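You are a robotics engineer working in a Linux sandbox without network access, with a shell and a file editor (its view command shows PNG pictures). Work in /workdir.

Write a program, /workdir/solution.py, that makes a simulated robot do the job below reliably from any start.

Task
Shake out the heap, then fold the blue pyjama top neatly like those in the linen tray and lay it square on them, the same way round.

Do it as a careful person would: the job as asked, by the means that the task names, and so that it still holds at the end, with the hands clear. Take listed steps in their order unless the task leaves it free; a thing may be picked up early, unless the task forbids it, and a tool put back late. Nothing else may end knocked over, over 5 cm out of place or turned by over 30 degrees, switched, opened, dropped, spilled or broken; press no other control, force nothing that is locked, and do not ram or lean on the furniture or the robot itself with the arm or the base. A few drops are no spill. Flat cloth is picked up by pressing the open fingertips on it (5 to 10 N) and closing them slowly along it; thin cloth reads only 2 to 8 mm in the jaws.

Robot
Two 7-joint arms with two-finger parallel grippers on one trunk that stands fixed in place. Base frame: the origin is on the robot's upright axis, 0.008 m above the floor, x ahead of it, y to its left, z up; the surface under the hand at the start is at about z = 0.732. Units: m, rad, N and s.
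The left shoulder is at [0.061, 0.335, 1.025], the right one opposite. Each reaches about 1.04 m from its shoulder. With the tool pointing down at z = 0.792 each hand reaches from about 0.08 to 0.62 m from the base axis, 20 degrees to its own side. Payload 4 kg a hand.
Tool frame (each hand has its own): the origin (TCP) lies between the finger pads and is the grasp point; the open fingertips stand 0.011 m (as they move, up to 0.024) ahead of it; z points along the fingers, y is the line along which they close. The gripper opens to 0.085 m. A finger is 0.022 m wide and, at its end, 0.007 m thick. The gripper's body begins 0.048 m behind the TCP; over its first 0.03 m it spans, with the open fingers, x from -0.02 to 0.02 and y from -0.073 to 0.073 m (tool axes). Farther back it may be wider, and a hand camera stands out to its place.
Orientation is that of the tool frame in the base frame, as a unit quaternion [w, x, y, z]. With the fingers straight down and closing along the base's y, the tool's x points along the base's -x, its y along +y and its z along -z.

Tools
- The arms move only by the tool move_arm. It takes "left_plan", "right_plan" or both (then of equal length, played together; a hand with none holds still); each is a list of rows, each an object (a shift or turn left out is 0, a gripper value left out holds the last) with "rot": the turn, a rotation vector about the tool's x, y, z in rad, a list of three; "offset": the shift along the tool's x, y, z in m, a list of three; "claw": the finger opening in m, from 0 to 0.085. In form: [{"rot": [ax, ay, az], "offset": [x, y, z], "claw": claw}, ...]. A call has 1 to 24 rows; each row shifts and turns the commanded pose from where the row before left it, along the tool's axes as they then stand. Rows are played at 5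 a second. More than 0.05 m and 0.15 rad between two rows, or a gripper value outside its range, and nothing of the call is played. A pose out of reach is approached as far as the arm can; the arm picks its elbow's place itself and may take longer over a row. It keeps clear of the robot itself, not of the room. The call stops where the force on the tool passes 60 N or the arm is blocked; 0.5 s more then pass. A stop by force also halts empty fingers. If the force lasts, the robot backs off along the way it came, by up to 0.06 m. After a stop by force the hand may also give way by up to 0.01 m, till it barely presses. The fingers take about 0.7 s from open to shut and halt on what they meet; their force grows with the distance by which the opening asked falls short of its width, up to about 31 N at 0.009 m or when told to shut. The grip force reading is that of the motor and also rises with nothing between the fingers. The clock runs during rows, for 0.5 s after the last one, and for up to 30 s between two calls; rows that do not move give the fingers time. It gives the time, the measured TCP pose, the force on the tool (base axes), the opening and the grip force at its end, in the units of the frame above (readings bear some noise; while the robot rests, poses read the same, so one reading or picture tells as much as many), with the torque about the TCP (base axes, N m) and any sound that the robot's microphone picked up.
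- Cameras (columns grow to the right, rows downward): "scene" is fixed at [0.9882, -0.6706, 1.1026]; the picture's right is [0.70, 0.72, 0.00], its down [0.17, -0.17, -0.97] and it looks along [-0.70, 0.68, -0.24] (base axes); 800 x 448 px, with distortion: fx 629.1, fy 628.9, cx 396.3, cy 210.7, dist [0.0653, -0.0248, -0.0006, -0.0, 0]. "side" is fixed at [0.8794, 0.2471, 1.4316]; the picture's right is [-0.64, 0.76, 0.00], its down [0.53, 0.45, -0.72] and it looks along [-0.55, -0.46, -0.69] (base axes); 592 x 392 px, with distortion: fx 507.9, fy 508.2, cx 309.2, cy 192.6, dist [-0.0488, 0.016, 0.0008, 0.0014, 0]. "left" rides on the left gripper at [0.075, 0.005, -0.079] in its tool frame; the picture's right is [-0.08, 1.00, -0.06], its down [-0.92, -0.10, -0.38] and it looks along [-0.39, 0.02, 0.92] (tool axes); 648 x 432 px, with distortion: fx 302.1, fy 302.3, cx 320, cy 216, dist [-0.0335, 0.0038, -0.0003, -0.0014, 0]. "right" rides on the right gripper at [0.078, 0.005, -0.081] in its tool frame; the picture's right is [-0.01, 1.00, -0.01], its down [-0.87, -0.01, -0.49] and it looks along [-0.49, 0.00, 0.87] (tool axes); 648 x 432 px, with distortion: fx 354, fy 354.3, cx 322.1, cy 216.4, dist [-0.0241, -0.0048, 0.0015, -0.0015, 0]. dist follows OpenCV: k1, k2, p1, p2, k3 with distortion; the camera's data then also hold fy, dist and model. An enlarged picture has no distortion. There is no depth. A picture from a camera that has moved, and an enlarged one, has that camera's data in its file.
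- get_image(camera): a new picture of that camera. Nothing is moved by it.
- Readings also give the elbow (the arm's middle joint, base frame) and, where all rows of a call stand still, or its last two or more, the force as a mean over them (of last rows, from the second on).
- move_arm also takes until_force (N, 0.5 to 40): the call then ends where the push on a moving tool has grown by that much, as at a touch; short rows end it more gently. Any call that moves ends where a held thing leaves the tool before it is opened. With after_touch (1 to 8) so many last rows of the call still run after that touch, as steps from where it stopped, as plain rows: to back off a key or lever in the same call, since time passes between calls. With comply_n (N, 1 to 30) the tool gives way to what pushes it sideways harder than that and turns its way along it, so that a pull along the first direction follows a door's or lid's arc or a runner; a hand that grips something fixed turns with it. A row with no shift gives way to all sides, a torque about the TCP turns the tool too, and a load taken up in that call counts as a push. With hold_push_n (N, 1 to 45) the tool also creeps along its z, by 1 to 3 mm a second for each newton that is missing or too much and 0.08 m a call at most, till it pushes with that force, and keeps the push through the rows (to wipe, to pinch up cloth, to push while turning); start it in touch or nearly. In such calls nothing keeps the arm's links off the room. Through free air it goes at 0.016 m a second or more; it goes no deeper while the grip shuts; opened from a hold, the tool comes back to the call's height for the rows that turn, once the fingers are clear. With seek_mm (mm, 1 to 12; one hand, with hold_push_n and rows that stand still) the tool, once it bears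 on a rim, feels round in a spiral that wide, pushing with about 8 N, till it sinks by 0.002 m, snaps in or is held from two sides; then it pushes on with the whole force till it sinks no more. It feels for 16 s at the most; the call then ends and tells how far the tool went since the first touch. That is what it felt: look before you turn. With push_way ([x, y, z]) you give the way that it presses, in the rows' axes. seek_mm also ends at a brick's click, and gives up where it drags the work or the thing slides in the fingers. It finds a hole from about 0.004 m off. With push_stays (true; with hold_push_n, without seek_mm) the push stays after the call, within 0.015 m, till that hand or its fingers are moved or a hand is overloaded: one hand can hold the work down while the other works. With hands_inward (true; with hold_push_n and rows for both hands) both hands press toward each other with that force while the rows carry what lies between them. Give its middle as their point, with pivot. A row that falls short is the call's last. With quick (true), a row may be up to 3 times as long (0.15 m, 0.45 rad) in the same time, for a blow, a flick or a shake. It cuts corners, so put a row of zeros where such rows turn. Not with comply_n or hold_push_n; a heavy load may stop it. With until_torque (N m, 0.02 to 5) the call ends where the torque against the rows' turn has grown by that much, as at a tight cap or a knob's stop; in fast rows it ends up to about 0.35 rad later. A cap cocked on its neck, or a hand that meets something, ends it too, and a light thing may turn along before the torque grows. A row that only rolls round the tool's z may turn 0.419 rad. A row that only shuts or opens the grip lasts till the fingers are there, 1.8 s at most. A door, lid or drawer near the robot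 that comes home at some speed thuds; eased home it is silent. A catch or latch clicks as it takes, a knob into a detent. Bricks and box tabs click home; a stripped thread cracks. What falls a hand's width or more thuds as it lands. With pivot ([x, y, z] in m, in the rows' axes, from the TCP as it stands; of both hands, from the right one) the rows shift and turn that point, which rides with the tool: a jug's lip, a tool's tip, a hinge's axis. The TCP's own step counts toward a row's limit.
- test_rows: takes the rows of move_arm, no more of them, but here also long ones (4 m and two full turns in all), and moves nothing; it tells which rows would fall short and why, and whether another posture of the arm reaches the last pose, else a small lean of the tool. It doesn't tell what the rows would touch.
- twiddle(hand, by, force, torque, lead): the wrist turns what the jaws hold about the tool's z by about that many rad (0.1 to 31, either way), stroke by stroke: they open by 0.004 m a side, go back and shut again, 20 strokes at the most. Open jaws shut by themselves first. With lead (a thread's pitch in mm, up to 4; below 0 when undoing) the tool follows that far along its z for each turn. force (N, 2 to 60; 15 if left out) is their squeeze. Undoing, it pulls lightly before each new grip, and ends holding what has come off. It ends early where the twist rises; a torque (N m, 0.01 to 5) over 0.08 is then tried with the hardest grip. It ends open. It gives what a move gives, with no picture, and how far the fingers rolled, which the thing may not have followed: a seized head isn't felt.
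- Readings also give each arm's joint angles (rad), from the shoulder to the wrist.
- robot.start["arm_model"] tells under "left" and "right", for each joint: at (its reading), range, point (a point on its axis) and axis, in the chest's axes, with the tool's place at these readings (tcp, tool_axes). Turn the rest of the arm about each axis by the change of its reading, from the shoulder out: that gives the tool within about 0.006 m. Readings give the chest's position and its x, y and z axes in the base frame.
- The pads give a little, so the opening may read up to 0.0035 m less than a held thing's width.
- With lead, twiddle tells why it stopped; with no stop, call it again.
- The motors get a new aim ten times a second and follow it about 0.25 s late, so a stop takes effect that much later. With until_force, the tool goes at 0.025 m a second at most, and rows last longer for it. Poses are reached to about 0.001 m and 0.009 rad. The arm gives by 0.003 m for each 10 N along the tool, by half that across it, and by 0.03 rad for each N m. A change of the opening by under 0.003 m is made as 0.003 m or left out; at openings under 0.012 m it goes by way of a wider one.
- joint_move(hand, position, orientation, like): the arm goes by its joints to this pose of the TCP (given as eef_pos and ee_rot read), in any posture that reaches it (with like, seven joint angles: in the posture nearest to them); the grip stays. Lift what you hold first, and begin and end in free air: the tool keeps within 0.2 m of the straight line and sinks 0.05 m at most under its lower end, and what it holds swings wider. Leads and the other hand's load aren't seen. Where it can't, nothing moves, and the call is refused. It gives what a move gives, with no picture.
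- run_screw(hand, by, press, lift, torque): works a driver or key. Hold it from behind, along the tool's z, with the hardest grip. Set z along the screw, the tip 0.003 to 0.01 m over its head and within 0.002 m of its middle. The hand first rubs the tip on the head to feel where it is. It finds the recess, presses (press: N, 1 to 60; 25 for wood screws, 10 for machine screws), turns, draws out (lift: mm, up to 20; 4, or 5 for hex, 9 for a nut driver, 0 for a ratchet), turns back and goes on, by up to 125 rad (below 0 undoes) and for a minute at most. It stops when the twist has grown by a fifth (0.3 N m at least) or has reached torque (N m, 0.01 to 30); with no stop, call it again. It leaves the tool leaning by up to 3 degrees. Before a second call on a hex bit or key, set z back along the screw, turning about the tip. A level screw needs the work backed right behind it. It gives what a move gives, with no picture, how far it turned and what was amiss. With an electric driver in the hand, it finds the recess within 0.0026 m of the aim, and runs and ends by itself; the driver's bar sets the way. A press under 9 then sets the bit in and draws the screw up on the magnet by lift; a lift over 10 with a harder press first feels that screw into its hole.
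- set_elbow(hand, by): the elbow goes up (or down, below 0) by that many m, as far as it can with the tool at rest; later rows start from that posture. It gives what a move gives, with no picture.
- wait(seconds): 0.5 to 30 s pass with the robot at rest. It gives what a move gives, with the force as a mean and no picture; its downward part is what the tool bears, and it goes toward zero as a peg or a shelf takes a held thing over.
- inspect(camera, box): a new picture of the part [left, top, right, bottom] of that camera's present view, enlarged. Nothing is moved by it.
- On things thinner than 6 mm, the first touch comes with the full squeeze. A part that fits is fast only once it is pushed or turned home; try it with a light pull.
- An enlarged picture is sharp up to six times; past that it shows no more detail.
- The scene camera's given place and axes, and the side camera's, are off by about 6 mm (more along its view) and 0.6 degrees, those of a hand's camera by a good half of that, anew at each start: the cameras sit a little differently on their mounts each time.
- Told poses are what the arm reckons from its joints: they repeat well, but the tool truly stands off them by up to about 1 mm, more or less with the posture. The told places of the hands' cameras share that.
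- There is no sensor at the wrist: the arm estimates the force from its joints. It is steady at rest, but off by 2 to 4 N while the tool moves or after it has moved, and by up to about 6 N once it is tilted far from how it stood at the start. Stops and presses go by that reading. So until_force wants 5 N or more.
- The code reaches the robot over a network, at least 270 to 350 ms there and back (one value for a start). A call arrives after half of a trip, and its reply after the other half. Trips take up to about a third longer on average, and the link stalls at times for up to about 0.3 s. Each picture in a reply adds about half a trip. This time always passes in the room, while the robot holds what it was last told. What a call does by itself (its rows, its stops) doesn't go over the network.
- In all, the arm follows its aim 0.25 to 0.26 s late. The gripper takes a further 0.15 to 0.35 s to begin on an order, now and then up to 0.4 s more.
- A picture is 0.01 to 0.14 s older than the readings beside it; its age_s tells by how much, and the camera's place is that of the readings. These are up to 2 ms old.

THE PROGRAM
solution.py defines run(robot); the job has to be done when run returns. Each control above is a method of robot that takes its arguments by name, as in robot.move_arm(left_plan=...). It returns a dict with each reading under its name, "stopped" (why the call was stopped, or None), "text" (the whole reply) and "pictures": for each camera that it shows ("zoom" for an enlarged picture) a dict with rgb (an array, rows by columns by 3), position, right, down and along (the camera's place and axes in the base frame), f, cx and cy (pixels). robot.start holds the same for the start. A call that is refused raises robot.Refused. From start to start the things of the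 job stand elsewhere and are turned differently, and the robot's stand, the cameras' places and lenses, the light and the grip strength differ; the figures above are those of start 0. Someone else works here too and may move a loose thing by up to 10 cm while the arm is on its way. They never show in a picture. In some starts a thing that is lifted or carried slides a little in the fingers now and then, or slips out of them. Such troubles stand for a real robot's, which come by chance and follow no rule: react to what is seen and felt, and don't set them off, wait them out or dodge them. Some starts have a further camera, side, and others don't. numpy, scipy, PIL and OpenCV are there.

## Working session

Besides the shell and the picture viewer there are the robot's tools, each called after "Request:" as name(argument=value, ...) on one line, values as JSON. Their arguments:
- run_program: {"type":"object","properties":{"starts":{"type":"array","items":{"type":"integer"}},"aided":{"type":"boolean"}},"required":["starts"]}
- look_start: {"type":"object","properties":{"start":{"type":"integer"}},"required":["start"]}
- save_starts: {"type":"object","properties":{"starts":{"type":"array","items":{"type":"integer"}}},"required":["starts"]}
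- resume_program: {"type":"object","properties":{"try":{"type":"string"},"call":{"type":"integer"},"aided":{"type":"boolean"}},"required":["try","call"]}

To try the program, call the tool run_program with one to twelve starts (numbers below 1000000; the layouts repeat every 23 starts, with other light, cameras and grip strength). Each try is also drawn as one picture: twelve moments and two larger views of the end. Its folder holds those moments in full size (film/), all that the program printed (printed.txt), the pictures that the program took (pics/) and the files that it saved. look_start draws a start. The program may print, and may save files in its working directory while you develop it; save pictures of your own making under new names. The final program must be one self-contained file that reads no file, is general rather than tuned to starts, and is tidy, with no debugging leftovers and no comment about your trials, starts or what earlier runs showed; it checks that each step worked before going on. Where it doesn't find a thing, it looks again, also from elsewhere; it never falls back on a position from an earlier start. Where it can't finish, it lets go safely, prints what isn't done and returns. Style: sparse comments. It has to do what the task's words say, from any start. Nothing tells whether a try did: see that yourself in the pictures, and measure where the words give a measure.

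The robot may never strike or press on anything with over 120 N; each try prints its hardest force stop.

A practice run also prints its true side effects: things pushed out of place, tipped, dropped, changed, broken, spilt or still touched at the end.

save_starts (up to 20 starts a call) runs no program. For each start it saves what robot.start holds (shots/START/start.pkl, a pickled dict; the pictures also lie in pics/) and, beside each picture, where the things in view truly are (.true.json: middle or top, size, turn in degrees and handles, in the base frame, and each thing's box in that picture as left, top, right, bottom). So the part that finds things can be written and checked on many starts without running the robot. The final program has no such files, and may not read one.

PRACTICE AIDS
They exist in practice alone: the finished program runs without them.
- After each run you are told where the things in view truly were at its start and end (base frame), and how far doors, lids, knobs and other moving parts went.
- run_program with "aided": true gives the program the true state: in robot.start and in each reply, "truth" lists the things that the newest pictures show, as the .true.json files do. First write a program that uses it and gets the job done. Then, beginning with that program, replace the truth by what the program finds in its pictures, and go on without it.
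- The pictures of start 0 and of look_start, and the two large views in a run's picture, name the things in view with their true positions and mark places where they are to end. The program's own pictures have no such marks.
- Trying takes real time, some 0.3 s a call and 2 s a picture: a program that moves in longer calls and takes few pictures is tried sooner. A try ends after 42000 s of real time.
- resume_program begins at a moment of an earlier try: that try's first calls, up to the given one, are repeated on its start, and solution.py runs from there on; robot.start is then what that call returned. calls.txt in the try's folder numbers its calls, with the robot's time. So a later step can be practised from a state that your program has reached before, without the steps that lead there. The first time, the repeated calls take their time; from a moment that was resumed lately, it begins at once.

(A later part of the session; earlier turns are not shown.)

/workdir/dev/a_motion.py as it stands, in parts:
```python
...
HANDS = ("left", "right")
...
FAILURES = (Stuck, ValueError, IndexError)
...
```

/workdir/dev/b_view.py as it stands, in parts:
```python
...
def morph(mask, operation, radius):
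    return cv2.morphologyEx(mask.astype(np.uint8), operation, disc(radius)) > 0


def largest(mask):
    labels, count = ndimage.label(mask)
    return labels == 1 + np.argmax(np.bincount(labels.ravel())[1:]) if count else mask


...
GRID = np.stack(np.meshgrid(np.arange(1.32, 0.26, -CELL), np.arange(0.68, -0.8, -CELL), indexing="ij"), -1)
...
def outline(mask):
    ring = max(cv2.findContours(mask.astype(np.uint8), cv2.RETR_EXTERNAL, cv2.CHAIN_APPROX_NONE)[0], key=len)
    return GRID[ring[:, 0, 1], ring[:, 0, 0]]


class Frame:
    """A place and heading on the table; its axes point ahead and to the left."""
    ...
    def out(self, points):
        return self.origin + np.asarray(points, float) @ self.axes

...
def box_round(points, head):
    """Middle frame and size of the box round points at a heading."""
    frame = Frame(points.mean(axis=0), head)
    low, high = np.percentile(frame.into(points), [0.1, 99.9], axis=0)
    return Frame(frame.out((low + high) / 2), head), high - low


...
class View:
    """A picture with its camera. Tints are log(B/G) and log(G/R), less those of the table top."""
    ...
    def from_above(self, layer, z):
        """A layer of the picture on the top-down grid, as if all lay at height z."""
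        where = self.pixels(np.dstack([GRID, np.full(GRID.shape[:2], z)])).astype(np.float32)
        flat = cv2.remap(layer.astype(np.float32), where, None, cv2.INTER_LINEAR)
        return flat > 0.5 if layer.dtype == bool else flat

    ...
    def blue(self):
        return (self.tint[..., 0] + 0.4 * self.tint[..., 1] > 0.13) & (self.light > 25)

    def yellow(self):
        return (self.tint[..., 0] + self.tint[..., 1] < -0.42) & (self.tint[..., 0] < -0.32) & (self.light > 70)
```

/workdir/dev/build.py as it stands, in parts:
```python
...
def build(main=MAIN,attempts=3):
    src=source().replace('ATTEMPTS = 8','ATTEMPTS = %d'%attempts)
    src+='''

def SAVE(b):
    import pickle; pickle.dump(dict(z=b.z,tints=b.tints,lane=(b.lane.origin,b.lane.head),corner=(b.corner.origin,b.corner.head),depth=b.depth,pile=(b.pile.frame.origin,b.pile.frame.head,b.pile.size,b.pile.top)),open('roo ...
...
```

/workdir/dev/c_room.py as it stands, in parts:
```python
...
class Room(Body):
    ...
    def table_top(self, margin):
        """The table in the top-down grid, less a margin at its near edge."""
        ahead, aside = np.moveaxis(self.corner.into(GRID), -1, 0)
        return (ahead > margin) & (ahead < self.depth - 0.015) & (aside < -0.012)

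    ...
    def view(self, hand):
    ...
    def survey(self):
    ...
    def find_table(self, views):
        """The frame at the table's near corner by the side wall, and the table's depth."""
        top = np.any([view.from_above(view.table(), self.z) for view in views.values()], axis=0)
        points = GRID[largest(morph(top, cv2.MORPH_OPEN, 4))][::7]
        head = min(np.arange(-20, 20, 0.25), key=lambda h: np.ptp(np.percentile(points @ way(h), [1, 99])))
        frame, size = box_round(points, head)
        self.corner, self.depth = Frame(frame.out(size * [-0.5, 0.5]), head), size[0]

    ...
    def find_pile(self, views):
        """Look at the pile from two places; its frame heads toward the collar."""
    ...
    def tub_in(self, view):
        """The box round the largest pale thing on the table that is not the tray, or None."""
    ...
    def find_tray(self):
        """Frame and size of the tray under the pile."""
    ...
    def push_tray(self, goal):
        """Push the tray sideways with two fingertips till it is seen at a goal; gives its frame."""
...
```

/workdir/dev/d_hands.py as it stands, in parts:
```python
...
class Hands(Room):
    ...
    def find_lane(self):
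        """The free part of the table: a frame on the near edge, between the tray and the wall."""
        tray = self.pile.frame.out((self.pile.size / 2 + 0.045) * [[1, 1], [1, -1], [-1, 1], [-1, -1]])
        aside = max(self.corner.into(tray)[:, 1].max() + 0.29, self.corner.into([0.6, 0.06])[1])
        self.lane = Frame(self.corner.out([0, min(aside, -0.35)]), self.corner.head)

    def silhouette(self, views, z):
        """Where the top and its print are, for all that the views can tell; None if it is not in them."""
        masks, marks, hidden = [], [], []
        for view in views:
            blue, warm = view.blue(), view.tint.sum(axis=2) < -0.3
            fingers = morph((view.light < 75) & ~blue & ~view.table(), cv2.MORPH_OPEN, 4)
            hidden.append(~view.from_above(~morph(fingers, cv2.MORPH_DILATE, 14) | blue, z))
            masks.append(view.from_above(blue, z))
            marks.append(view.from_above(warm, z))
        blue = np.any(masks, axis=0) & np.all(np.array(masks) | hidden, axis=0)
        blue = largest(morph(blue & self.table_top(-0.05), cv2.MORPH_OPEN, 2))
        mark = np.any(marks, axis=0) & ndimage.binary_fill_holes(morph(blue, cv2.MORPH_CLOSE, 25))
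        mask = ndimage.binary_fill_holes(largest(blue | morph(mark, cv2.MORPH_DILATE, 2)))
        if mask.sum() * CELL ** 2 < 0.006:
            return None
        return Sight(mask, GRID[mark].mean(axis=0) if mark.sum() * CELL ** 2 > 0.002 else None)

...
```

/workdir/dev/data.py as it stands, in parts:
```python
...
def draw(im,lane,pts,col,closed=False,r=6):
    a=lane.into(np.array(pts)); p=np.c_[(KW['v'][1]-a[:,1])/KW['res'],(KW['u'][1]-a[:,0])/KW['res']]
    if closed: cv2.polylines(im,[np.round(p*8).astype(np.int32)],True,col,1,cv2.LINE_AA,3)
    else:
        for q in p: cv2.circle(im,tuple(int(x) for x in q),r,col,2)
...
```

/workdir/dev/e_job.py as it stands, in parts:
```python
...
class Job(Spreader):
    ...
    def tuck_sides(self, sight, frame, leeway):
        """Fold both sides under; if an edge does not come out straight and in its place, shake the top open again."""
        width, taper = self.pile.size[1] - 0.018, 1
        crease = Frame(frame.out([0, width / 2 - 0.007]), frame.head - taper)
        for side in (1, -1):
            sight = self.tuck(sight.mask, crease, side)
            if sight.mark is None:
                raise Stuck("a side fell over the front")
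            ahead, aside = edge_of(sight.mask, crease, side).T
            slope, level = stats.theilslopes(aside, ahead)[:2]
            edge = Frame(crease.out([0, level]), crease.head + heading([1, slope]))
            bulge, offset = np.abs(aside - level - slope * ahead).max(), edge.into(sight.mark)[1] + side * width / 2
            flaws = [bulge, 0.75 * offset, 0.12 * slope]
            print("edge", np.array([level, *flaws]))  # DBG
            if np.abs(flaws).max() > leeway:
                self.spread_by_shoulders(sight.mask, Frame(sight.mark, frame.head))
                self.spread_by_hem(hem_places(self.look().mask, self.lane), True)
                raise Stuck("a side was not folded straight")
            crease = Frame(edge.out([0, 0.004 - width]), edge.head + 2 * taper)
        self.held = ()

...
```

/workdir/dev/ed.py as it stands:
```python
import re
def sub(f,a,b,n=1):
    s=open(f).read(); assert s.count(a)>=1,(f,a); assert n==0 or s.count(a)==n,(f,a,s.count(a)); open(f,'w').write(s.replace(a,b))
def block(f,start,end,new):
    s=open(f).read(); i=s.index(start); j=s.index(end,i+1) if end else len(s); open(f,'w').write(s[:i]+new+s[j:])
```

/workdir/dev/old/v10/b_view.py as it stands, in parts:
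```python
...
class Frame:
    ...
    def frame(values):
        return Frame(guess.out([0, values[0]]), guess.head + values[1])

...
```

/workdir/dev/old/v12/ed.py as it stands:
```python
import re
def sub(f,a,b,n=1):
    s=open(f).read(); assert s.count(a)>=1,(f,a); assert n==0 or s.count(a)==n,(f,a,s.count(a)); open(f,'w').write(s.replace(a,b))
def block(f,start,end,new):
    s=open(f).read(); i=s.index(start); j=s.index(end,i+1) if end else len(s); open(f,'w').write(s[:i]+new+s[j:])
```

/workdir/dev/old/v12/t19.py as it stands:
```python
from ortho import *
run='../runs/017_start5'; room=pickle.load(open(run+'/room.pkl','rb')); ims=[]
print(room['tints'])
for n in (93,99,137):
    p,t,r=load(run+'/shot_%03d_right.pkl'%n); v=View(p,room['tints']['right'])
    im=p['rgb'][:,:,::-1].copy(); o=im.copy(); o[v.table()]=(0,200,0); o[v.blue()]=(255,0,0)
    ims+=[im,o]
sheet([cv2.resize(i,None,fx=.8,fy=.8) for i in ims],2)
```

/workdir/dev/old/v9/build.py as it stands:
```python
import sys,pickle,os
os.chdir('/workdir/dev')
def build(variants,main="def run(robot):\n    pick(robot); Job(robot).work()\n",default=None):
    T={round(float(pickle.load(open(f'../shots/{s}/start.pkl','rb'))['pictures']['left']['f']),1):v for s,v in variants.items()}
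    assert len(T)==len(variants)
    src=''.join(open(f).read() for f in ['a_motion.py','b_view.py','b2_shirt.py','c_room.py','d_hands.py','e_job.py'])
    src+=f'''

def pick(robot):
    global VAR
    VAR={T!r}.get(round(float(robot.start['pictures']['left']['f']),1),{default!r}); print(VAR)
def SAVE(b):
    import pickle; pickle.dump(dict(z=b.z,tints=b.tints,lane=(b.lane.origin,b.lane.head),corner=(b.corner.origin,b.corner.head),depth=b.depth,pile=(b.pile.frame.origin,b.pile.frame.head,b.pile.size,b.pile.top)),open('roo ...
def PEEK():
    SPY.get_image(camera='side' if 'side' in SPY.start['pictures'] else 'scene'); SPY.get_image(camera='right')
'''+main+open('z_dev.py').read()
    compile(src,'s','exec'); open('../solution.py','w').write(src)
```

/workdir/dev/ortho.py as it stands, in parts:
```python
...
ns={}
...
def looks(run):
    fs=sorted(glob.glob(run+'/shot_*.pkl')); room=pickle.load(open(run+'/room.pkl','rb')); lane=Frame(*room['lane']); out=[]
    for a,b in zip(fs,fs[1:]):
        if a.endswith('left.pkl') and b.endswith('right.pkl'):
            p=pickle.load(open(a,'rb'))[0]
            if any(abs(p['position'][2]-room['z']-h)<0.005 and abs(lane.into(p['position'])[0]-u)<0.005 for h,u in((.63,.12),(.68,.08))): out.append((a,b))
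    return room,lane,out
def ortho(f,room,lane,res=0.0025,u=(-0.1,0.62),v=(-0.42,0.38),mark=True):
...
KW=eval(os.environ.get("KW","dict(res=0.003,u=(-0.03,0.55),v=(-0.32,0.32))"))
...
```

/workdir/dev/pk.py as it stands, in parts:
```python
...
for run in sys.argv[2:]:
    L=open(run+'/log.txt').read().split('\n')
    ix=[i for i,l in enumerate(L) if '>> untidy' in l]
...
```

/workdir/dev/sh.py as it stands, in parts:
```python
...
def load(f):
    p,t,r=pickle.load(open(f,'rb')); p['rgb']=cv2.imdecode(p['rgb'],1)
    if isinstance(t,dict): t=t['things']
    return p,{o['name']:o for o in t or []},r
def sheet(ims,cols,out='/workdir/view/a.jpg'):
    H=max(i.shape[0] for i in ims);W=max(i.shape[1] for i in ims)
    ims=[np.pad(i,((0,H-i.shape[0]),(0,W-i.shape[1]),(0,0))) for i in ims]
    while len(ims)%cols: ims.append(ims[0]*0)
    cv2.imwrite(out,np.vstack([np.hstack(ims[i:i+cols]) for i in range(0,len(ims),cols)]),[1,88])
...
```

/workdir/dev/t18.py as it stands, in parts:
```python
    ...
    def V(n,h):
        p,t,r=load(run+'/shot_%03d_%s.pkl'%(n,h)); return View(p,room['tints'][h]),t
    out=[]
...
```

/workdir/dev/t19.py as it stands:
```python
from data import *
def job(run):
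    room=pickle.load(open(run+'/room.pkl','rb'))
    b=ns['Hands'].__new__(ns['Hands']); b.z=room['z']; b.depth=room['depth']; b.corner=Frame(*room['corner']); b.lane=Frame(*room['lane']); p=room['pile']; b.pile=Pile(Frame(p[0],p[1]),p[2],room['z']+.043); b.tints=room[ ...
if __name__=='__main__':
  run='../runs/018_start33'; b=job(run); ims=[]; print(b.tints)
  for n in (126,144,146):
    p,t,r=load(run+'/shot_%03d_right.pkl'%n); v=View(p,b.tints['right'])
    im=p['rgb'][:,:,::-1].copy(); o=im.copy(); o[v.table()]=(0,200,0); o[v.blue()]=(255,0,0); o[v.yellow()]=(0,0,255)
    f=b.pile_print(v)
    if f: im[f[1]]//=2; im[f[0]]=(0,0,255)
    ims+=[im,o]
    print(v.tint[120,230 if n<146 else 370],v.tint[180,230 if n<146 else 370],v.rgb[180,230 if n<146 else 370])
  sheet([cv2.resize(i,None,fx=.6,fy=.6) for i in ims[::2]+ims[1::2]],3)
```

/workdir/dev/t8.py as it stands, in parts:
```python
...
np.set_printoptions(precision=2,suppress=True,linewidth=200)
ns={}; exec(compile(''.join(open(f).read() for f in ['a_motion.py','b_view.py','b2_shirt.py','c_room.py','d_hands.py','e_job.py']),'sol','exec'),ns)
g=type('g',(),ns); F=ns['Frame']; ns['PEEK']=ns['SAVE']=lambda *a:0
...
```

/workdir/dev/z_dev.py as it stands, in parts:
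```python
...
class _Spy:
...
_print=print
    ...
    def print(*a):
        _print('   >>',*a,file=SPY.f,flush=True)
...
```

View /workdir/view/a.jpg

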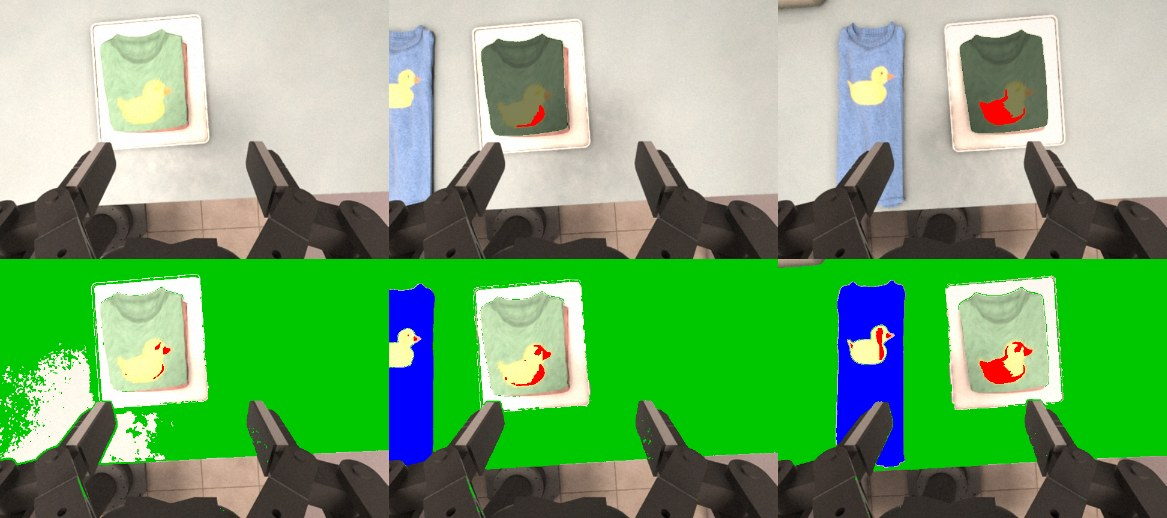

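Request:
save_starts(starts=[46,47,48,49,50,51,52,53,54,55,56,57,58,59,60,61,62,63,64,65])

```text
shots/46: start.pkl, pics/000_scene.true.json, pics/000_right.true.json, pics/000_left.true.json, pics/000_side.true.json
shots/47: start.pkl, pics/000_scene.true.json, pics/000_right.true.json, pics/000_left.true.json, pics/000_side.true.json
shots/48: start.pkl, pics/000_scene.true.json, pics/000_right.true.json, pics/000_left.true.json, pics/000_side.true.json
shots/49: start.pkl, pics/000_scene.true.json, pics/000_right.true.json, pics/000_left.true.json, pics/000_side.true.json
shots/50: start.pkl, pics/000_scene.true.json, pics/000_right.true.json, pics/000_left.true.json, pics/000_side.true.json
shots/51: start.pkl, pics/000_scene.true.json, pics/000_right.true.json, pics/000_left.true.json, pics/000_side.true.json
shots/52: start.pkl, pics/000_scene.true.json, pics/000_right.true.json, pics/000_left.true.json, pics/000_side.true.json
shots/53: start.pkl, pics/000_scene.true.json, pics/000_right.true.json, pics/000_left.true.json, pics/000_side.true.json
shots/54: start.pkl, pics/000_scene.true.json, pics/000_right.true.json, pics/000_left.true.json, pics/000_side.true.json
shots/55: start.pkl, pics/000_scene.true.json, pics/000_right.true.json, pics/000_left.true.json, pics/000_side.true.json
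shots/56: start.pkl, pics/000_scene.true.json, pics/000_right.true.json, pics/000_left.true.json, pics/000_side.true.json
shots/57: start.pkl, pics/000_scene.true.json, pics/000_right.true.json, pics/000_left.true.json, pics/000_side.true.json
shots/58: start.pkl, pics/000_scene.true.json, pics/000_right.true.json, pics/000_left.true.json, pics/000_side.true.json
shots/59: start.pkl, pics/000_scene.true.json, pics/000_right.true.json, pics/000_left.true.json, pics/000_side.true.json
shots/60: start.pkl, pics/000_scene.true.json, pics/000_right.true.json, pics/000_left.true.json, pics/000_side.true.json
shots/61: start.pkl, pics/000_scene.true.json, pics/000_right.true.json, pics/000_left.true.json, pics/000_side.true.json
shots/62: start.pkl, pics/000_scene.true.json, pics/000_right.true.json, pics/000_left.true.json, pics/000_side.true.json
shots/63: start.pkl, pics/000_scene.true.json, pics/000_right.true.json, pics/000_left.true.json, pics/000_side.true.json
shots/64: start.pkl, pics/000_scene.true.json, pics/000_right.true.json, pics/000_left.true.json, pics/000_side.true.json
shots/65: start.pkl, pics/000_scene.true.json, pics/000_right.true.json, pics/000_left.true.json, pics/000_side.true.json
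```

Request:
save_starts(starts=[69,70,71,72,73,74,75,76,77,78,79,80,81,82,83,84,85,86,87,88])

```text
shots/69: start.pkl, pics/000_scene.true.json, pics/000_right.true.json, pics/000_left.true.json, pics/000_side.true.json
shots/70: start.pkl, pics/000_scene.true.json, pics/000_right.true.json, pics/000_left.true.json, pics/000_side.true.json
shots/71: start.pkl, pics/000_scene.true.json, pics/000_right.true.json, pics/000_left.true.json, pics/000_side.true.json
shots/72: start.pkl, pics/000_scene.true.json, pics/000_right.true.json, pics/000_left.true.json, pics/000_side.true.json
shots/73: start.pkl, pics/000_scene.true.json, pics/000_right.true.json, pics/000_left.true.json, pics/000_side.true.json
shots/74: start.pkl, pics/000_scene.true.json, pics/000_right.true.json, pics/000_left.true.json, pics/000_side.true.json
shots/75: start.pkl, pics/000_scene.true.json, pics/000_right.true.json, pics/000_left.true.json, pics/000_side.true.json
shots/76: start.pkl, pics/000_scene.true.json, pics/000_right.true.json, pics/000_left.true.json, pics/000_side.true.json
shots/77: start.pkl, pics/000_scene.true.json, pics/000_right.true.json, pics/000_left.true.json, pics/000_side.true.json
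shots/78: start.pkl, pics/000_scene.true.json, pics/000_right.true.json, pics/000_left.true.json, pics/000_side.true.json
shots/79: start.pkl, pics/000_scene.true.json, pics/000_right.true.json, pics/000_left.true.json, pics/000_side.true.json
shots/80: start.pkl, pics/000_scene.true.json, pics/000_right.true.json, pics/000_left.true.json, pics/000_side.true.json
shots/81: start.pkl, pics/000_scene.true.json, pics/000_right.true.json, pics/000_left.true.json, pics/000_side.true.json
shots/82: start.pkl, pics/000_scene.true.json, pics/000_right.true.json, pics/000_left.true.json, pics/000_side.true.json
shots/83: start.pkl, pics/000_scene.true.json, pics/000_right.true.json, pics/000_left.true.json, pics/000_side.true.json
shots/84: start.pkl, pics/000_scene.true.json, pics/000_right.true.json, pics/000_left.true.json, pics/000_side.true.json
shots/85: start.pkl, pics/000_scene.true.json, pics/000_right.true.json, pics/000_left.true.json, pics/000_side.true.json
shots/86: start.pkl, pics/000_scene.true.json, pics/000_right.true.json, pics/000_left.true.json, pics/000_side.true.json
shots/87: start.pkl, pics/000_scene.true.json, pics/000_right.true.json, pics/000_left.true.json, pics/000_side.true.json
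shots/88: start.pkl, pics/000_scene.true.json, pics/000_right.true.json, pics/000_left.true.json, pics/000_side.true.json
```

Request:
save_starts(starts=[92,93,94,95,96,97,98,99,33,101,102,103,104,105,106,107,108,109,110,111])

```text
shots/92: start.pkl, pics/000_scene.true.json, pics/000_right.true.json, pics/000_left.true.json, pics/000_side.true.json
shots/93: start.pkl, pics/000_scene.true.json, pics/000_right.true.json, pics/000_left.true.json, pics/000_side.true.json
shots/94: start.pkl, pics/000_scene.true.json, pics/000_right.true.json, pics/000_left.true.json, pics/000_side.true.json
shots/95: start.pkl, pics/000_scene.true.json, pics/000_right.true.json, pics/000_left.true.json, pics/000_side.true.json
shots/96: start.pkl, pics/000_scene.true.json, pics/000_right.true.json, pics/000_left.true.json, pics/000_side.true.json
shots/97: start.pkl, pics/000_scene.true.json, pics/000_right.true.json, pics/000_left.true.json, pics/000_side.true.json
shots/98: start.pkl, pics/000_scene.true.json, pics/000_right.true.json, pics/000_left.true.json, pics/000_side.true.json
shots/99: start.pkl, pics/000_scene.true.json, pics/000_right.true.json, pics/000_left.true.json, pics/000_side.true.json
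shots/33: start.pkl, pics/000_scene.true.json, pics/000_right.true.json, pics/000_left.true.json, pics/000_side.true.json
shots/101: start.pkl, pics/000_scene.true.json, pics/000_right.true.json, pics/000_left.true.json, pics/000_side.true.json
shots/102: start.pkl, pics/000_scene.true.json, pics/000_right.true.json, pics/000_left.true.json, pics/000_side.true.json
shots/103: start.pkl, pics/000_scene.true.json, pics/000_right.true.json, pics/000_left.true.json, pics/000_side.true.json
shots/104: start.pkl, pics/000_scene.true.json, pics/000_right.true.json, pics/000_left.true.json, pics/000_side.true.json
shots/105: start.pkl, pics/000_scene.true.json, pics/000_right.true.json, pics/000_left.true.json, pics/000_side.true.json
shots/106: start.pkl, pics/000_scene.true.json, pics/000_right.true.json, pics/000_left.true.json, pics/000_side.true.json
shots/107: start.pkl, pics/000_scene.true.json, pics/000_right.true.json, pics/000_left.true.json, pics/000_side.true.json
shots/108: start.pkl, pics/000_scene.true.json, pics/000_right.true.json, pics/000_left.true.json, pics/000_side.true.json
shots/109: start.pkl, pics/000_scene.true.json, pics/000_right.true.json, pics/000_left.true.json, pics/000_side.true.json
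shots/110: start.pkl, pics/000_scene.true.json, pics/000_right.true.json, pics/000_left.true.json, pics/000_side.true.json
shots/111: start.pkl, pics/000_scene.true.json, pics/000_right.true.json, pics/000_left.true.json, pics/000_side.true.json
```

Request:
save_starts(starts=[115,116,117,118,119,120,121,122,123,124,125,126,127,128,129,130,131,132,133,134])

```text
shots/115: start.pkl, pics/000_scene.true.json, pics/000_right.true.json, pics/000_left.true.json, pics/000_side.true.json
shots/116: start.pkl, pics/000_scene.true.json, pics/000_right.true.json, pics/000_left.true.json, pics/000_side.true.json
shots/117: start.pkl, pics/000_scene.true.json, pics/000_right.true.json, pics/000_left.true.json, pics/000_side.true.json
shots/118: start.pkl, pics/000_scene.true.json, pics/000_right.true.json, pics/000_left.true.json, pics/000_side.true.json
shots/119: start.pkl, pics/000_scene.true.json, pics/000_right.true.json, pics/000_left.true.json, pics/000_side.true.json
shots/120: start.pkl, pics/000_scene.true.json, pics/000_right.true.json, pics/000_left.true.json, pics/000_side.true.json
shots/121: start.pkl, pics/000_scene.true.json, pics/000_right.true.json, pics/000_left.true.json, pics/000_side.true.json
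shots/122: start.pkl, pics/000_scene.true.json, pics/000_right.true.json, pics/000_left.true.json, pics/000_side.true.json
shots/123: start.pkl, pics/000_scene.true.json, pics/000_right.true.json, pics/000_left.true.json, pics/000_side.true.json
shots/124: start.pkl, pics/000_scene.true.json, pics/000_right.true.json, pics/000_left.true.json, pics/000_side.true.json
shots/125: start.pkl, pics/000_scene.true.json, pics/000_right.true.json, pics/000_left.true.json, pics/000_side.true.json
shots/126: start.pkl, pics/000_scene.true.json, pics/000_right.true.json, pics/000_left.true.json, pics/000_side.true.json
shots/127: start.pkl, pics/000_scene.true.json, pics/000_right.true.json, pics/000_left.true.json, pics/000_side.true.json
shots/128: start.pkl, pics/000_scene.true.json, pics/000_right.true.json, pics/000_left.true.json, pics/000_side.true.json
shots/129: start.pkl, pics/000_scene.true.json, pics/000_right.true.json, pics/000_left.true.json, pics/000_side.true.json
shots/130: start.pkl, pics/000_scene.true.json, pics/000_right.true.json, pics/000_left.true.json, pics/000_side.true.json
shots/131: start.pkl, pics/000_scene.true.json, pics/000_right.true.json, pics/000_left.true.json, pics/000_side.true.json
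shots/132: start.pkl, pics/000_scene.true.json, pics/000_right.true.json, pics/000_left.true.json, pics/000_side.true.json
shots/133: start.pkl, pics/000_scene.true.json, pics/000_right.true.json, pics/000_left.true.json, pics/000_side.true.json
shots/134: start.pkl, pics/000_scene.true.json, pics/000_right.true.json, pics/000_left.true.json, pics/000_side.true.json
```

```bash
cd /workdir/dev; cat > t20.py <<'E'
from ortho import *
np.set_printoptions(precision=2,suppress=True,linewidth=200)
R=[]; ims={}
for d in sorted(glob.glob('../shots/*'),key=lambda d:int(d.split('/')[-1])):
    s=pickle.load(open(d+'/start.pkl','rb')); n=int(d.split('/')[-1])
    for h in HANDS:
        v=View(s['pictures'][h]); a=(np.abs(GRID-[.75,-.15])<[.3,.45]).all(2)&(v.from_above(v.light,.738)>50)
        t=v.from_above(v.tint,.738)[a][::30]; al=spatial.distance.cdist(t,t)<.02; t=t[al[al.sum(1).argmax()]].mean(0)
        v=View(s['pictures'][h],t); tb=np.hypot(*np.moveaxis(v.tint,2,0))<.045; L=v.from_above(v.light,.738)[a&v.from_above(tb,.738)]
        b=morph(v.blue(),cv2.MORPH_ERODE,3); bt=np.median(v.tint[b],0) if b.sum()>500 else [np.nan]*2
        R.append([n,h=='right',*t,*np.percentile(L,[50,95]),*bt,bt[0]+.4*bt[1],np.median(v.light[b]) if b.any() else np.nan,s['pictures'][h]['f']]); ims[n,h=='right']=v.rgb
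R=np.array(R); print(len(R))
for k,name in enumerate('t0 t1 L50 L95 b0 b1 bscore bL f'.split(),2):
    o=[i for i in np.argsort(R[:,k]) if np.isfinite(R[i,k])]
    f=lambda I:' '.join('%d%s:%.3g'%(R[i,0],'LR'[int(R[i,1])],round(R[i,k],2)) for i in I)
    print(name,f(o[:6]),'| med %.2f |'%np.nanmedian(R[:,k]),f(o[-7:]))
E
python3 t20.py
```

```text
210
t0 77777L:-0.17 77777R:-0.15 100R:-0.14 77L:-0.14 47L:-0.14 53L:-0.13 | med -0.02 | 69R:0.06 54L:0.07 84R:0.07 101L:0.08 1000R:0.08 15L:0.09 116L:0.09
t1 96R:-0.1 93R:-0.07 85R:-0.06 74L:-0.05 98R:-0.04 13R:-0.04 | med 0.06 | 9R:0.17 123456L:0.18 117R:0.18 2L:0.19 134R:0.19 7L:0.2 6R:0.21
L50 3R:118 59L:119 7R:121 18R:124 94R:125 128L:128 | med 165.14 | 108R:210 63L:211 93L:216 33L:218 124L:220 73L:222 84R:229
L95 3R:125 7R:128 59L:130 18R:131 5000R:136 72R:136 | med 174.58 | 5R:235 33L:235 73L:235 124L:236 84R:242 33R:253 93L:255
b0 8R:0.15 10L:0.15 129L:0.15 10R:0.15 87R:0.15 87L:0.16 | med 0.23 | 82L:0.31 123456L:0.31 9L:0.32 123R:0.33 127R:0.33 9R:0.34 123L:0.35
b1 123456R:0.09 11R:0.1 56R:0.1 47R:0.1 16L:0.11 59R:0.11 | med 0.18 | 17R:0.26 70R:0.27 12R:0.27 4R:0.27 100R:0.28 53L:0.29 52L:0.3
bscore 10L:0.22 10R:0.22 87R:0.23 88L:0.23 134L:0.24 129L:0.24 | med 0.31 | 98R:0.38 82L:0.39 127R:0.4 9L:0.41 123R:0.41 123L:0.42 9R:0.42
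bL 85R:115 59L:116 105L:125 5000R:125 115R:127 71L:128 | med 169.25 | 93R:220 74R:221 121L:225 1000R:227 84R:233 122L:237 93L:252
f 48R:276 93R:277 9L:280 85R:280 130R:281 107L:281 | med 322.25 | 111L:365 70L:367 9R:368 63R:372 50R:376 98R:379 123L:381
```

```bash
cd /workdir/dev; python3 - <<'E'
from ed import *
sub('d_hands.py','''        blue = largest(morph(blue & self.table_top(-0.05), cv2.MORPH_OPEN, 2))
        mark = np.any(marks, axis=0) & ndimage.binary_fill_holes(morph(blue, cv2.MORPH_CLOSE, 25))
''','''        blue = morph(blue & self.table_top(-0.05), cv2.MORPH_OPEN, 2)
        mark = np.any(marks, axis=0) & ndimage.binary_fill_holes(largest(morph(blue, cv2.MORPH_CLOSE, 25)))
''')
E
cat > t21.py <<'E'
from t19 import *
KW.update(res=0.0013,u=(-0.02,0.5),v=(-0.13,0.13))
ims=[]
for run in sorted(glob.glob('../runs/018_start*'))+sorted(glob.glob('../runs/017_start*')):
    b=job(run); room,lane,L=looks(run); T=open(run+'/log.txt').read().split('\n')
    for i,l in enumerate(T):
        if 'fell over' in l or ('>> edge' in l and float(l.replace('[',' ').split()[3])>.0105):
            j=i
            while 'camera=right' not in T[j]: j-=1
            n=int(re.match(r'#(\d+)',T[j]).group(1)); pair=[run+'/shot_%03d_%s.pkl'%k for k in((n-1,'left'),(n,'right'))]
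            s=b.silhouette([View(load(f)[0],b.tints[h]) for h,f in zip(HANDS,pair)],b.z+.006)
            im=ortho(pair[1],room,lane,**KW); draw(im,lane,outline(s.mask),(0,0,255),True)
            if s.mark is not None: draw(im,lane,[s.mark],(0,0,0))
            cv2.putText(im,l[11:].replace('0.0','')[:28],(2,392),0,.4,(0,0,255),1)
            ims.append(im)
print(len(ims)); sheet(ims,8)
E
python3 t21.py
```

```text
15
```

View /workdir/view/a.jpg

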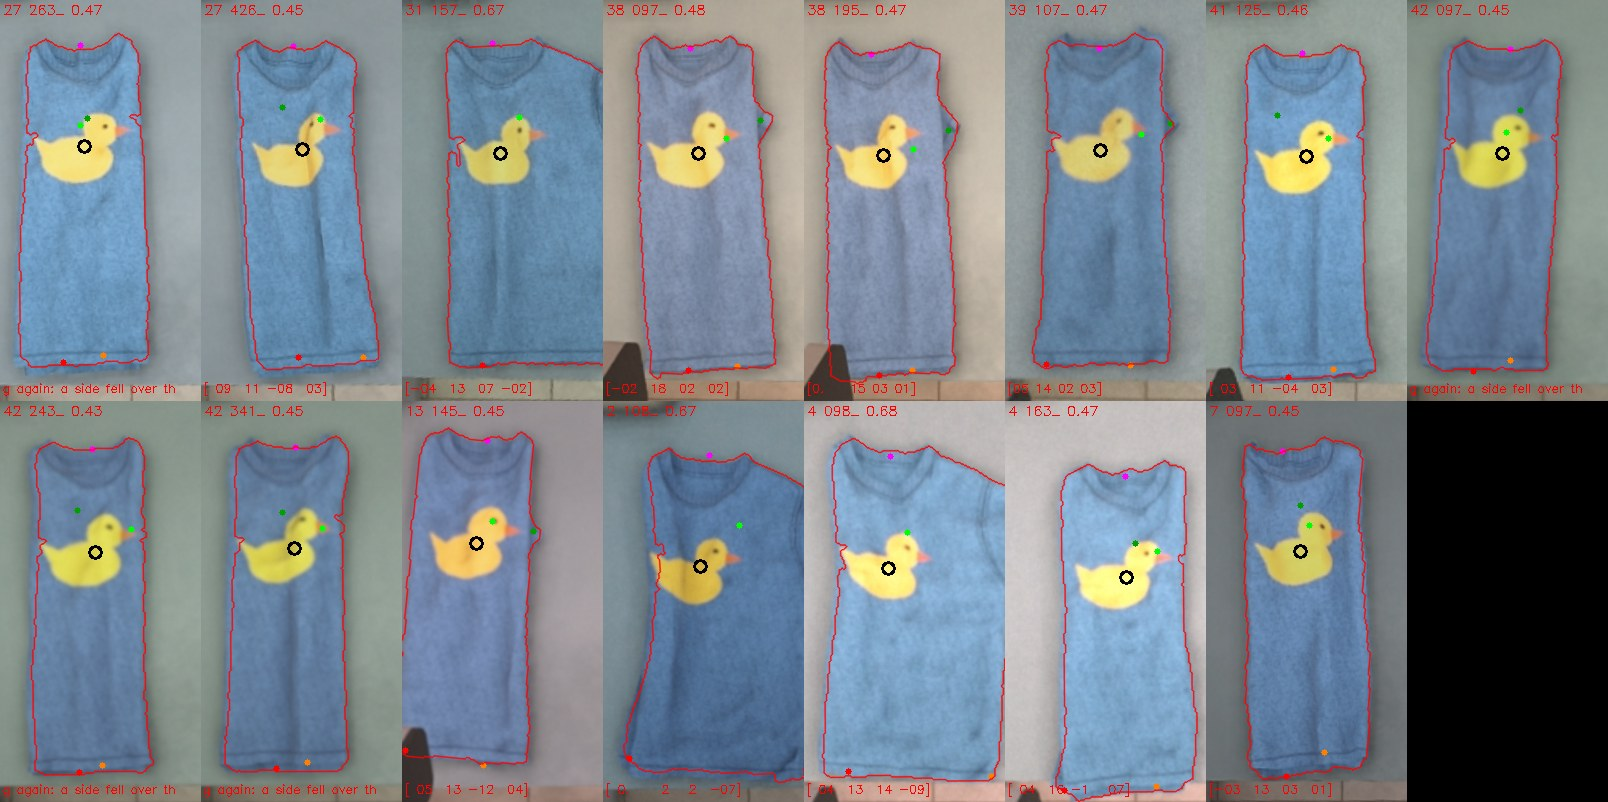

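```bash
cd /workdir/dev; python3 - <<'E'
from ed import *
sub('b_view.py','''        return (self.tint[..., 0] + self.tint[..., 1] < -0.42) & (self.tint[..., 0] < -0.32) & (self.light > 70)
''','''        bleach = np.where(self.light > 245, 0.4, 1)
        return (self.tint.sum(axis=2) < -0.42 * bleach) & (self.tint[..., 0] < -0.32 * bleach) & (self.light > 70)
''')
sub('d_hands.py','view.tint.sum(axis=2) < -0.3\n','(view.tint.sum(axis=2) < -0.3) | view.yellow()\n')
E
cat > t22.py <<'E'
"""re-exposed pictures: t22.py what level runs"""
from t19 import *
np.set_printoptions(precision=0,suppress=True,linewidth=200)
ns['print']=lambda *a:0
what,level=sys.argv[1],float(sys.argv[2])
def measure(run,level):
    b=job(run); ref=job(run); fs=sorted(glob.glob(run+'/shot_*.pkl')); T=open(run+'/log.txt').read().split('\n')
    def before(key,h): return [run+'/shot_%03d_%s.pkl'%(int(re.match(r'#(\d+)',T[i-1]).group(1)),h) for i,l in enumerate(T) if '>> '+key in l and 'get_image' in T[i-1]]
    by={h:[f for f in fs if f.endswith(h+'.pkl')] for h in HANDS}; gain={}
    for h in HANDS:
        v=View(load(by[h][1])[0],b.tints[h]); gain[h]=level/np.median(v.light[v.table()]) if level else 1
    def pic(f):
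        p=load(f)[0]; p['rgb']=np.clip(p['rgb']*float(gain[f.split('_')[-1][:-4]]),0,255).astype(np.uint8); return p
    def V(f): b.picture=lambda c:pic(f); return b.view(f.split('_')[-1][:-4])
    b.tints={}; views={h:V(by[h][1]) for h in HANDS}; views['left']=V(by['left'][2]); out={}
    def tr(name,f):
        try: out[name]=np.array(f(),float)
        except Exception as e: out[name]=np.array([np.nan])
    box=lambda f,s:[*f.origin*1000,f.head,*s*1000]
    def table(): b.find_table(views); r=[*b.corner.origin*1000,b.corner.head,b.depth*1000]; b.corner,b.depth=ref.corner,ref.depth; return r
    if 'T' in what: tr('table',table)
    low=[f for f in by['right'][2:] if abs(pickle.load(open(f,'rb'))[0]['position'][2]-b.z-.45)<.03]
    for k in (0,len(low)-2):
        def pile():
            it=itertools.cycle(low[k:k+2]); b.view_from=lambda *a:V(next(it)); b.pile=ref.pile; b.find_pile([]); return box(*b.pile[:2])+[b.pile.top*1000]
        if 'p' in what: tr('pile%d'%k,pile)
    b.pile=ref.pile
    if 'b' in what:
        for k,f in enumerate(before('tub','left')[:4]): tr('tub%d'%k,lambda:box(*b.tub_in(V(f))))
    if 't' in what:
        for k,f in enumerate(before('tray','right')[:4]):
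            v=V(f); b.view_from=lambda *a:v; b.pile=ref.pile._replace(frame=Frame(v.origin[:2]+[.06,0],ref.pile.frame.head)); tr('tray%d'%k,lambda:box(*b.find_tray()))
    def sil(fs,z):
        s=b.silhouette([V(f) for f in fs],z); return box(*box_round(outline(s.mask),0))+list(s.mark*1000 if s.mark is not None else [0,0])
    if 's' in what:
        for k,pair in enumerate(looks(run)[2][-3:]): tr('look%d'%k,lambda:sil(pair,b.z+.006))
        for f in before('untidy','right')[:1]: tr('packet',lambda:sil([f],b.z+.055))
    return out
if __name__=='__main__':
  for run in sys.argv[3:]:
    a=measure(run,0)
    if not level: print(run[-7:],*(f'{k}{v}' for k,v in a.items())); continue
    c=measure(run,level); print(run[-7:],*(f'{k}{c[k]-a[k]}' for k in a if not np.abs(c[k]-a[k]).max()<7),flush=True)
E
(python3 t22.py Tpbts 225 ../runs/018_start{25,26,27,31,33,34} > /tmp/o1 &  python3 t22.py Tpbts 225 ../runs/018_start{35,38,39,40,41,42} > /tmp/o2; wait); cat /tmp/o1 /tmp/o2; python3 t22.py pt 0 ../runs/018_start33
```

```text
start25 table[ 8.  8. -1.  2.] pile0[nan nan nan nan nan nan] pile4[nan nan nan nan nan nan] look0[-10.  -0.   0. -23.  -4.   0.  -1.]
start26 pile4[-2.  1.  0. -5. -5.  7.] tub0[-74. -26.   0. 139.  71.] tub3[-71. -25.   0. 132.  69.]
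start27 table[ 9.  1. -1.  2.] tub0[-96. -27.   0. 190.  38.] tub2[-301. -249.   17.   77.  348.] tub3[ -90. -100.   -2.  188.  186.] look0[  0.   8.   0.   0. -16.  -0.   0.]
start31 tub0[-44. -59. -20.  72. 184.] tub3[-127. -125.    2.  187.  303.] look2[ -71.    2.    0. -141.   -4.   -0.    0.]
start33
start34 tub0[-0. -3.  0. -0.  7.] tub3[-54.  -1.  10. 146.   9.]
start35 pile0[nan nan nan nan nan nan] pile8[nan nan nan nan nan nan] look1[-116.   18.    0. -232.  -36. -693.  -50.] look2[ -97.    4.    0. -194.   -8. -696.  -50.]
start38 pile4[-2.  1.  1. -6. -4.  7.] look0[  7.   0.   0. -14.   0.  -0.   0.] look2[ 4.  0.  0. -7.  0.  0.  1.]
start39 pile0[-2.  1.  0. -7. -5.  8.] tub0[ 1. -4.  0. -1.  9.]
start40 pile0[nan nan nan nan nan nan] pile8[nan nan nan nan nan nan] tub3[-80. -48.   0. 151. 109.] tray3[-21.  31.   0.  50.  56.]
start41 tub0[-81. -30.   4. 185.  13.] tub3[-24. -12.   0.  49.  14.]
start42
start33 pile0[ 697. -404.    5.  213.  176.  784.] pile44[ 691. -410.    2.  212.  177.  787.] tray0[ 697. -408.    3.  288.  247.] tray1[ 688. -242.    2.  294.  254.] tray2[ 687. -243.    2.  294.  253.] tray3[ 694. -410.    2.  294.  254.]
```

```bash
cd /workdir/dev; cat > x6.py <<'E'
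from build import *
build('''
def run(robot):
    b=Job(robot); b.find_pile(b.survey().values()); b.find_lane(); SAVE(b)
    for step in (b.park_tub,b.look,lambda:b.push_tray(b.pile.frame.origin+[0,.05]),lambda:b.find_pile([]),b.return_tray,b.return_tub):
        try: step()
        except FAILURES as error: print("Not done:",error); _print(error)
''')
E
python3 x6.py
```

```text
(no output)
```

Request:
run_program(starts=[93,84,124,73,63,122,85,87,96,77777], aided=true)

```text
start 93: the program ran to its end; ended at 156 s after 67 calls; force stops 0; side effects: none; picture: runs/023_start93/film.png
truly, at the start (base frame, m): blue pyjama top middle [0.591, -0.058, 0.773], its own corners (two of the hem, then the upper outer ends) [[0.508, -0.096, 0.744], [0.53, -0.057, 0.744], [0.557, 0.04, 0.748], [0.648, -0.113, 0.745]], the middle of its top edge [0.619, 0.013, 0.759], 22% lying open; folded green pyjama top middle [0.601, -0.392, 0.779], turned -112.0 degrees; folded pink pyjama top middle [0.596, -0.396, 0.758], turned -115.0 degrees; linen tray middle [0.598, -0.396, 0.748], turned -114.0 degrees
truly, at the end (base frame, m): blue pyjama top middle [0.583, -0.096, 0.768], its own corners (two of the hem, then the upper outer ends) [[0.503, -0.164, 0.746], [0.527, -0.083, 0.744], [0.567, 0.04, 0.75], [0.643, -0.148, 0.745]], the middle of its top edge [0.618, -0.01, 0.764], 26% lying open; wash tub middle [0.769, 0.252, 0.788], turned -107.0 degrees
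real 193

start 84: the program ran to its end; ended at 150 s after 67 calls; force stops 0; side effects: none; picture: runs/023_start84/film.png
truly, at the start (base frame, m): blue pyjama top middle [0.667, -0.034, 0.773], its own corners (two of the hem, then the upper outer ends) [[0.732, -0.039, 0.745], [0.651, -0.033, 0.745], [0.583, 0.032, 0.744], [0.712, -0.122, 0.744]], the middle of its top edge [0.566, -0.027, 0.748], 22% lying open; folded green pyjama top middle [0.637, -0.364, 0.779], turned -91.0 degrees; folded pink pyjama top middle [0.636, -0.376, 0.758], turned -93.0 degrees; linen tray middle [0.636, -0.369, 0.749], turned -92.0 degrees
truly, at the end (base frame, m): blue pyjama top middle [0.667, -0.034, 0.773], its own corners (two of the hem, then the upper outer ends) [[0.732, -0.039, 0.745], [0.651, -0.033, 0.745], [0.583, 0.032, 0.744], [0.711, -0.122, 0.744]], the middle of its top edge [0.566, -0.027, 0.748], 22% lying open; wash tub middle [0.802, 0.296, 0.788], turned -68.0 degrees
real 142

start 124: the program ran to its end; ended at 152 s after 67 calls; force stops 0; side effects: none; picture: runs/023_start124/film.png
truly, at the start (base frame, m): blue pyjama top middle [0.631, -0.132, 0.771], its own corners (two of the hem, then the upper outer ends) [[0.7, -0.181, 0.74], [0.673, -0.129, 0.739], [0.619, -0.02, 0.739], [0.614, -0.217, 0.739]], the middle of its top edge [0.621, -0.182, 0.74], 22% lying open; folded green pyjama top middle [0.584, -0.491, 0.774], turned -68.0 degrees; folded pink pyjama top middle [0.585, -0.503, 0.753], turned -71.0 degrees; linen tray middle [0.584, -0.496, 0.743], turned -69.0 degrees
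truly, at the end (base frame, m): blue pyjama top middle [0.631, -0.132, 0.772], its own corners (two of the hem, then the upper outer ends) [[0.7, -0.181, 0.74], [0.673, -0.129, 0.739], [0.619, -0.021, 0.739], [0.614, -0.218, 0.739]], the middle of its top edge [0.621, -0.182, 0.74], 22% lying open; wash tub middle [0.816, 0.223, 0.783], turned -88.0 degrees
real 152

start 73: the program ran to its end; ended at 149 s after 67 calls; force stops 0; side effects: none; picture: runs/023_start73/film.png
truly, at the start (base frame, m): blue pyjama top middle [0.589, -0.024, 0.767], its own corners (two of the hem, then the upper outer ends) [[0.644, 0.014, 0.74], [0.575, -0.023, 0.74], [0.522, -0.119, 0.74], [0.468, -0.038, 0.745]], the middle of its top edge [0.604, -0.049, 0.784], 21% lying open; folded green pyjama top middle [0.608, -0.401, 0.775], turned -88.0 degrees; folded pink pyjama top middle [0.609, -0.408, 0.754], turned -90.0 degrees; linen tray middle [0.607, -0.406, 0.744], turned -89.0 degrees
truly, at the end (base frame, m): blue pyjama top middle [0.589, -0.024, 0.767], its own corners (two of the hem, then the upper outer ends) [[0.644, 0.014, 0.74], [0.575, -0.023, 0.74], [0.522, -0.119, 0.74], [0.468, -0.038, 0.745]], the middle of its top edge [0.604, -0.049, 0.784], 21% lying open; wash tub middle [0.805, 0.303, 0.784], turned -86.0 degrees
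real 133

start 63: the program ran to its end; ended at 198 s after 88 calls; force stops 0; side effects: none; picture: runs/023_start63/film.png
truly, at the start (base frame, m): blue pyjama top middle [0.661, -0.082, 0.769], its own corners (two of the hem, then the upper outer ends) [[0.672, -0.04, 0.736], [0.687, -0.091, 0.736], [0.66, -0.199, 0.736], [0.607, -0.038, 0.736]], the middle of its top edge [0.658, -0.112, 0.791], 18% lying open; folded green pyjama top middle [0.647, -0.482, 0.771], turned -96.0 degrees; folded pink pyjama top middle [0.645, -0.491, 0.75], turned -99.0 degrees; linen tray middle [0.645, -0.486, 0.74], turned -98.0 degrees
truly, at the end (base frame, m): blue pyjama top middle [0.661, -0.082, 0.769], its own corners (two of the hem, then the upper outer ends) [[0.672, -0.04, 0.736], [0.687, -0.091, 0.736], [0.66, -0.199, 0.736], [0.607, -0.038, 0.736]], the middle of its top edge [0.658, -0.112, 0.791], 18% lying open; wash tub middle [0.816, 0.222, 0.78], turned -95.0 degrees
the tub is not where it should be
real 171

start 122: the program ran to its end; ended at 139 s after 65 calls; force stops 0; side effects: none; picture: runs/023_start122/film.png
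truly, at the start (base frame, m): blue pyjama top middle [0.603, -0.003, 0.78], its own corners (two of the hem, then the upper outer ends) [[0.588, 0.056, 0.749], [0.609, 0.018, 0.75], [0.638, -0.035, 0.749], [0.489, -0.003, 0.749]], the middle of its top edge [0.64, -0.055, 0.767], 20% lying open; folded green pyjama top middle [0.645, -0.317, 0.784], turned -78.0 degrees; folded pink pyjama top middle [0.648, -0.322, 0.763], turned -80.0 degrees; linen tray middle [0.645, -0.323, 0.754], turned -79.0 degrees
truly, at the end (base frame, m): blue pyjama top middle [0.603, -0.003, 0.78], its own corners (two of the hem, then the upper outer ends) [[0.588, 0.056, 0.749], [0.609, 0.018, 0.75], [0.638, -0.035, 0.749], [0.489, -0.003, 0.749]], the middle of its top edge [0.64, -0.055, 0.767], 20% lying open; wash tub middle [0.807, 0.414, 0.793], turned -83.0 degrees
real 145

start 85: the program ran to its end; ended at 150 s after 67 calls; force stops 0; side effects: none; picture: runs/023_start85/film.png
truly, at the start (base frame, m): blue pyjama top middle [0.634, -0.022, 0.768], its own corners (two of the hem, then the upper outer ends) [[0.653, -0.097, 0.739], [0.631, -0.046, 0.74], [0.566, 0.031, 0.739], [0.709, -0.03, 0.739]], the middle of its top edge [0.609, 0.041, 0.748], 19% lying open; folded green pyjama top middle [0.663, -0.348, 0.774], turned -93.0 degrees; folded pink pyjama top middle [0.661, -0.36, 0.753], turned -96.0 degrees; linen tray middle [0.662, -0.353, 0.743], turned -94.0 degrees; wash tub middle [0.789, 0.329, 0.783], turned -89.0 degrees
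truly, at the end (base frame, m): blue pyjama top middle [0.634, -0.022, 0.768], its own corners (two of the hem, then the upper outer ends) [[0.653, -0.097, 0.739], [0.631, -0.046, 0.74], [0.566, 0.031, 0.739], [0.709, -0.03, 0.739]], the middle of its top edge [0.609, 0.041, 0.748], 19% lying open; wash tub middle [0.783, 0.333, 0.783], turned -91.0 degrees
real 138

start 87: the program ran to its end; ended at 143 s after 66 calls; force stops 0; side effects: none; picture: runs/023_start87/film.png
truly, at the start (base frame, m): blue pyjama top middle [0.657, -0.081, 0.776], its own corners (two of the hem, then the upper outer ends) [[0.627, -0.108, 0.747], [0.666, -0.096, 0.786], [0.693, -0.189, 0.747], [0.599, -0.009, 0.747]], the middle of its top edge [0.733, -0.116, 0.751], 19% lying open; folded green pyjama top middle [0.632, -0.445, 0.782], turned -112.0 degrees; folded pink pyjama top middle [0.627, -0.45, 0.761], turned -115.0 degrees; linen tray middle [0.629, -0.449, 0.751], turned -114.0 degrees
truly, at the end (base frame, m): blue pyjama top middle [0.657, -0.081, 0.776], its own corners (two of the hem, then the upper outer ends) [[0.627, -0.108, 0.747], [0.666, -0.096, 0.786], [0.693, -0.189, 0.747], [0.599, -0.009, 0.747]], the middle of its top edge [0.733, -0.116, 0.751], 19% lying open; wash tub middle [0.815, 0.224, 0.791], turned -79.0 degrees
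real 130

start 96: the program ran to its end; ended at 145 s after 66 calls; force stops 0; side effects: none; picture: runs/023_start96/film.png
truly, at the start (base frame, m): blue pyjama top middle [0.589, -0.024, 0.767], its own corners (two of the hem, then the upper outer ends) [[0.644, 0.014, 0.74], [0.575, -0.023, 0.74], [0.522, -0.119, 0.74], [0.468, -0.038, 0.745]], the middle of its top edge [0.604, -0.049, 0.784], 21% lying open; wash tub middle [0.806, 0.307, 0.784], turned -86.0 degrees; folded green pyjama top middle [0.608, -0.401, 0.775], turned -88.0 degrees; folded pink pyjama top middle [0.609, -0.408, 0.754], turned -90.0 degrees; linen tray middle [0.607, -0.406, 0.744], turned -89.0 degrees
truly, at the end (base frame, m): blue pyjama top middle [0.589, -0.024, 0.767], its own corners (two of the hem, then the upper outer ends) [[0.644, 0.014, 0.74], [0.575, -0.023, 0.74], [0.522, -0.119, 0.74], [0.468, -0.038, 0.745]], the middle of its top edge [0.604, -0.049, 0.784], 21% lying open; wash tub middle [0.802, 0.309, 0.784], turned -87.0 degrees
real 130

start 77777: the program ran to its end; ended at 167 s after 73 calls; force stops 0; side effects: none; picture: runs/023_start77777/film.png
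truly, at the start (base frame, m): blue pyjama top middle [0.663, -0.14, 0.762], its own corners (two of the hem, then the upper outer ends) [[0.731, -0.15, 0.733], [0.71, -0.131, 0.733], [0.629, -0.076, 0.733], [0.728, -0.206, 0.733]], the middle of its top edge [0.68, -0.168, 0.734], 19% lying open; folded green pyjama top middle [0.628, -0.378, 0.768], turned -116.0 degrees; folded pink pyjama top middle [0.622, -0.381, 0.747], turned -119.0 degrees; linen tray middle [0.625, -0.382, 0.737], turned -118.0 degrees; wash tub middle [0.844, 0.249, 0.777], turned -108.0 degrees
truly, at the end (base frame, m): blue pyjama top middle [0.658, -0.172, 0.755], its own corners (two of the hem, then the upper outer ends) [[0.732, -0.179, 0.733], [0.706, -0.157, 0.733], [0.621, -0.11, 0.733], [0.725, -0.271, 0.733]], the middle of its top edge [0.676, -0.195, 0.733], 21% lying open; wash tub middle [0.841, 0.256, 0.777], turned -108.0 degrees
real 280
```

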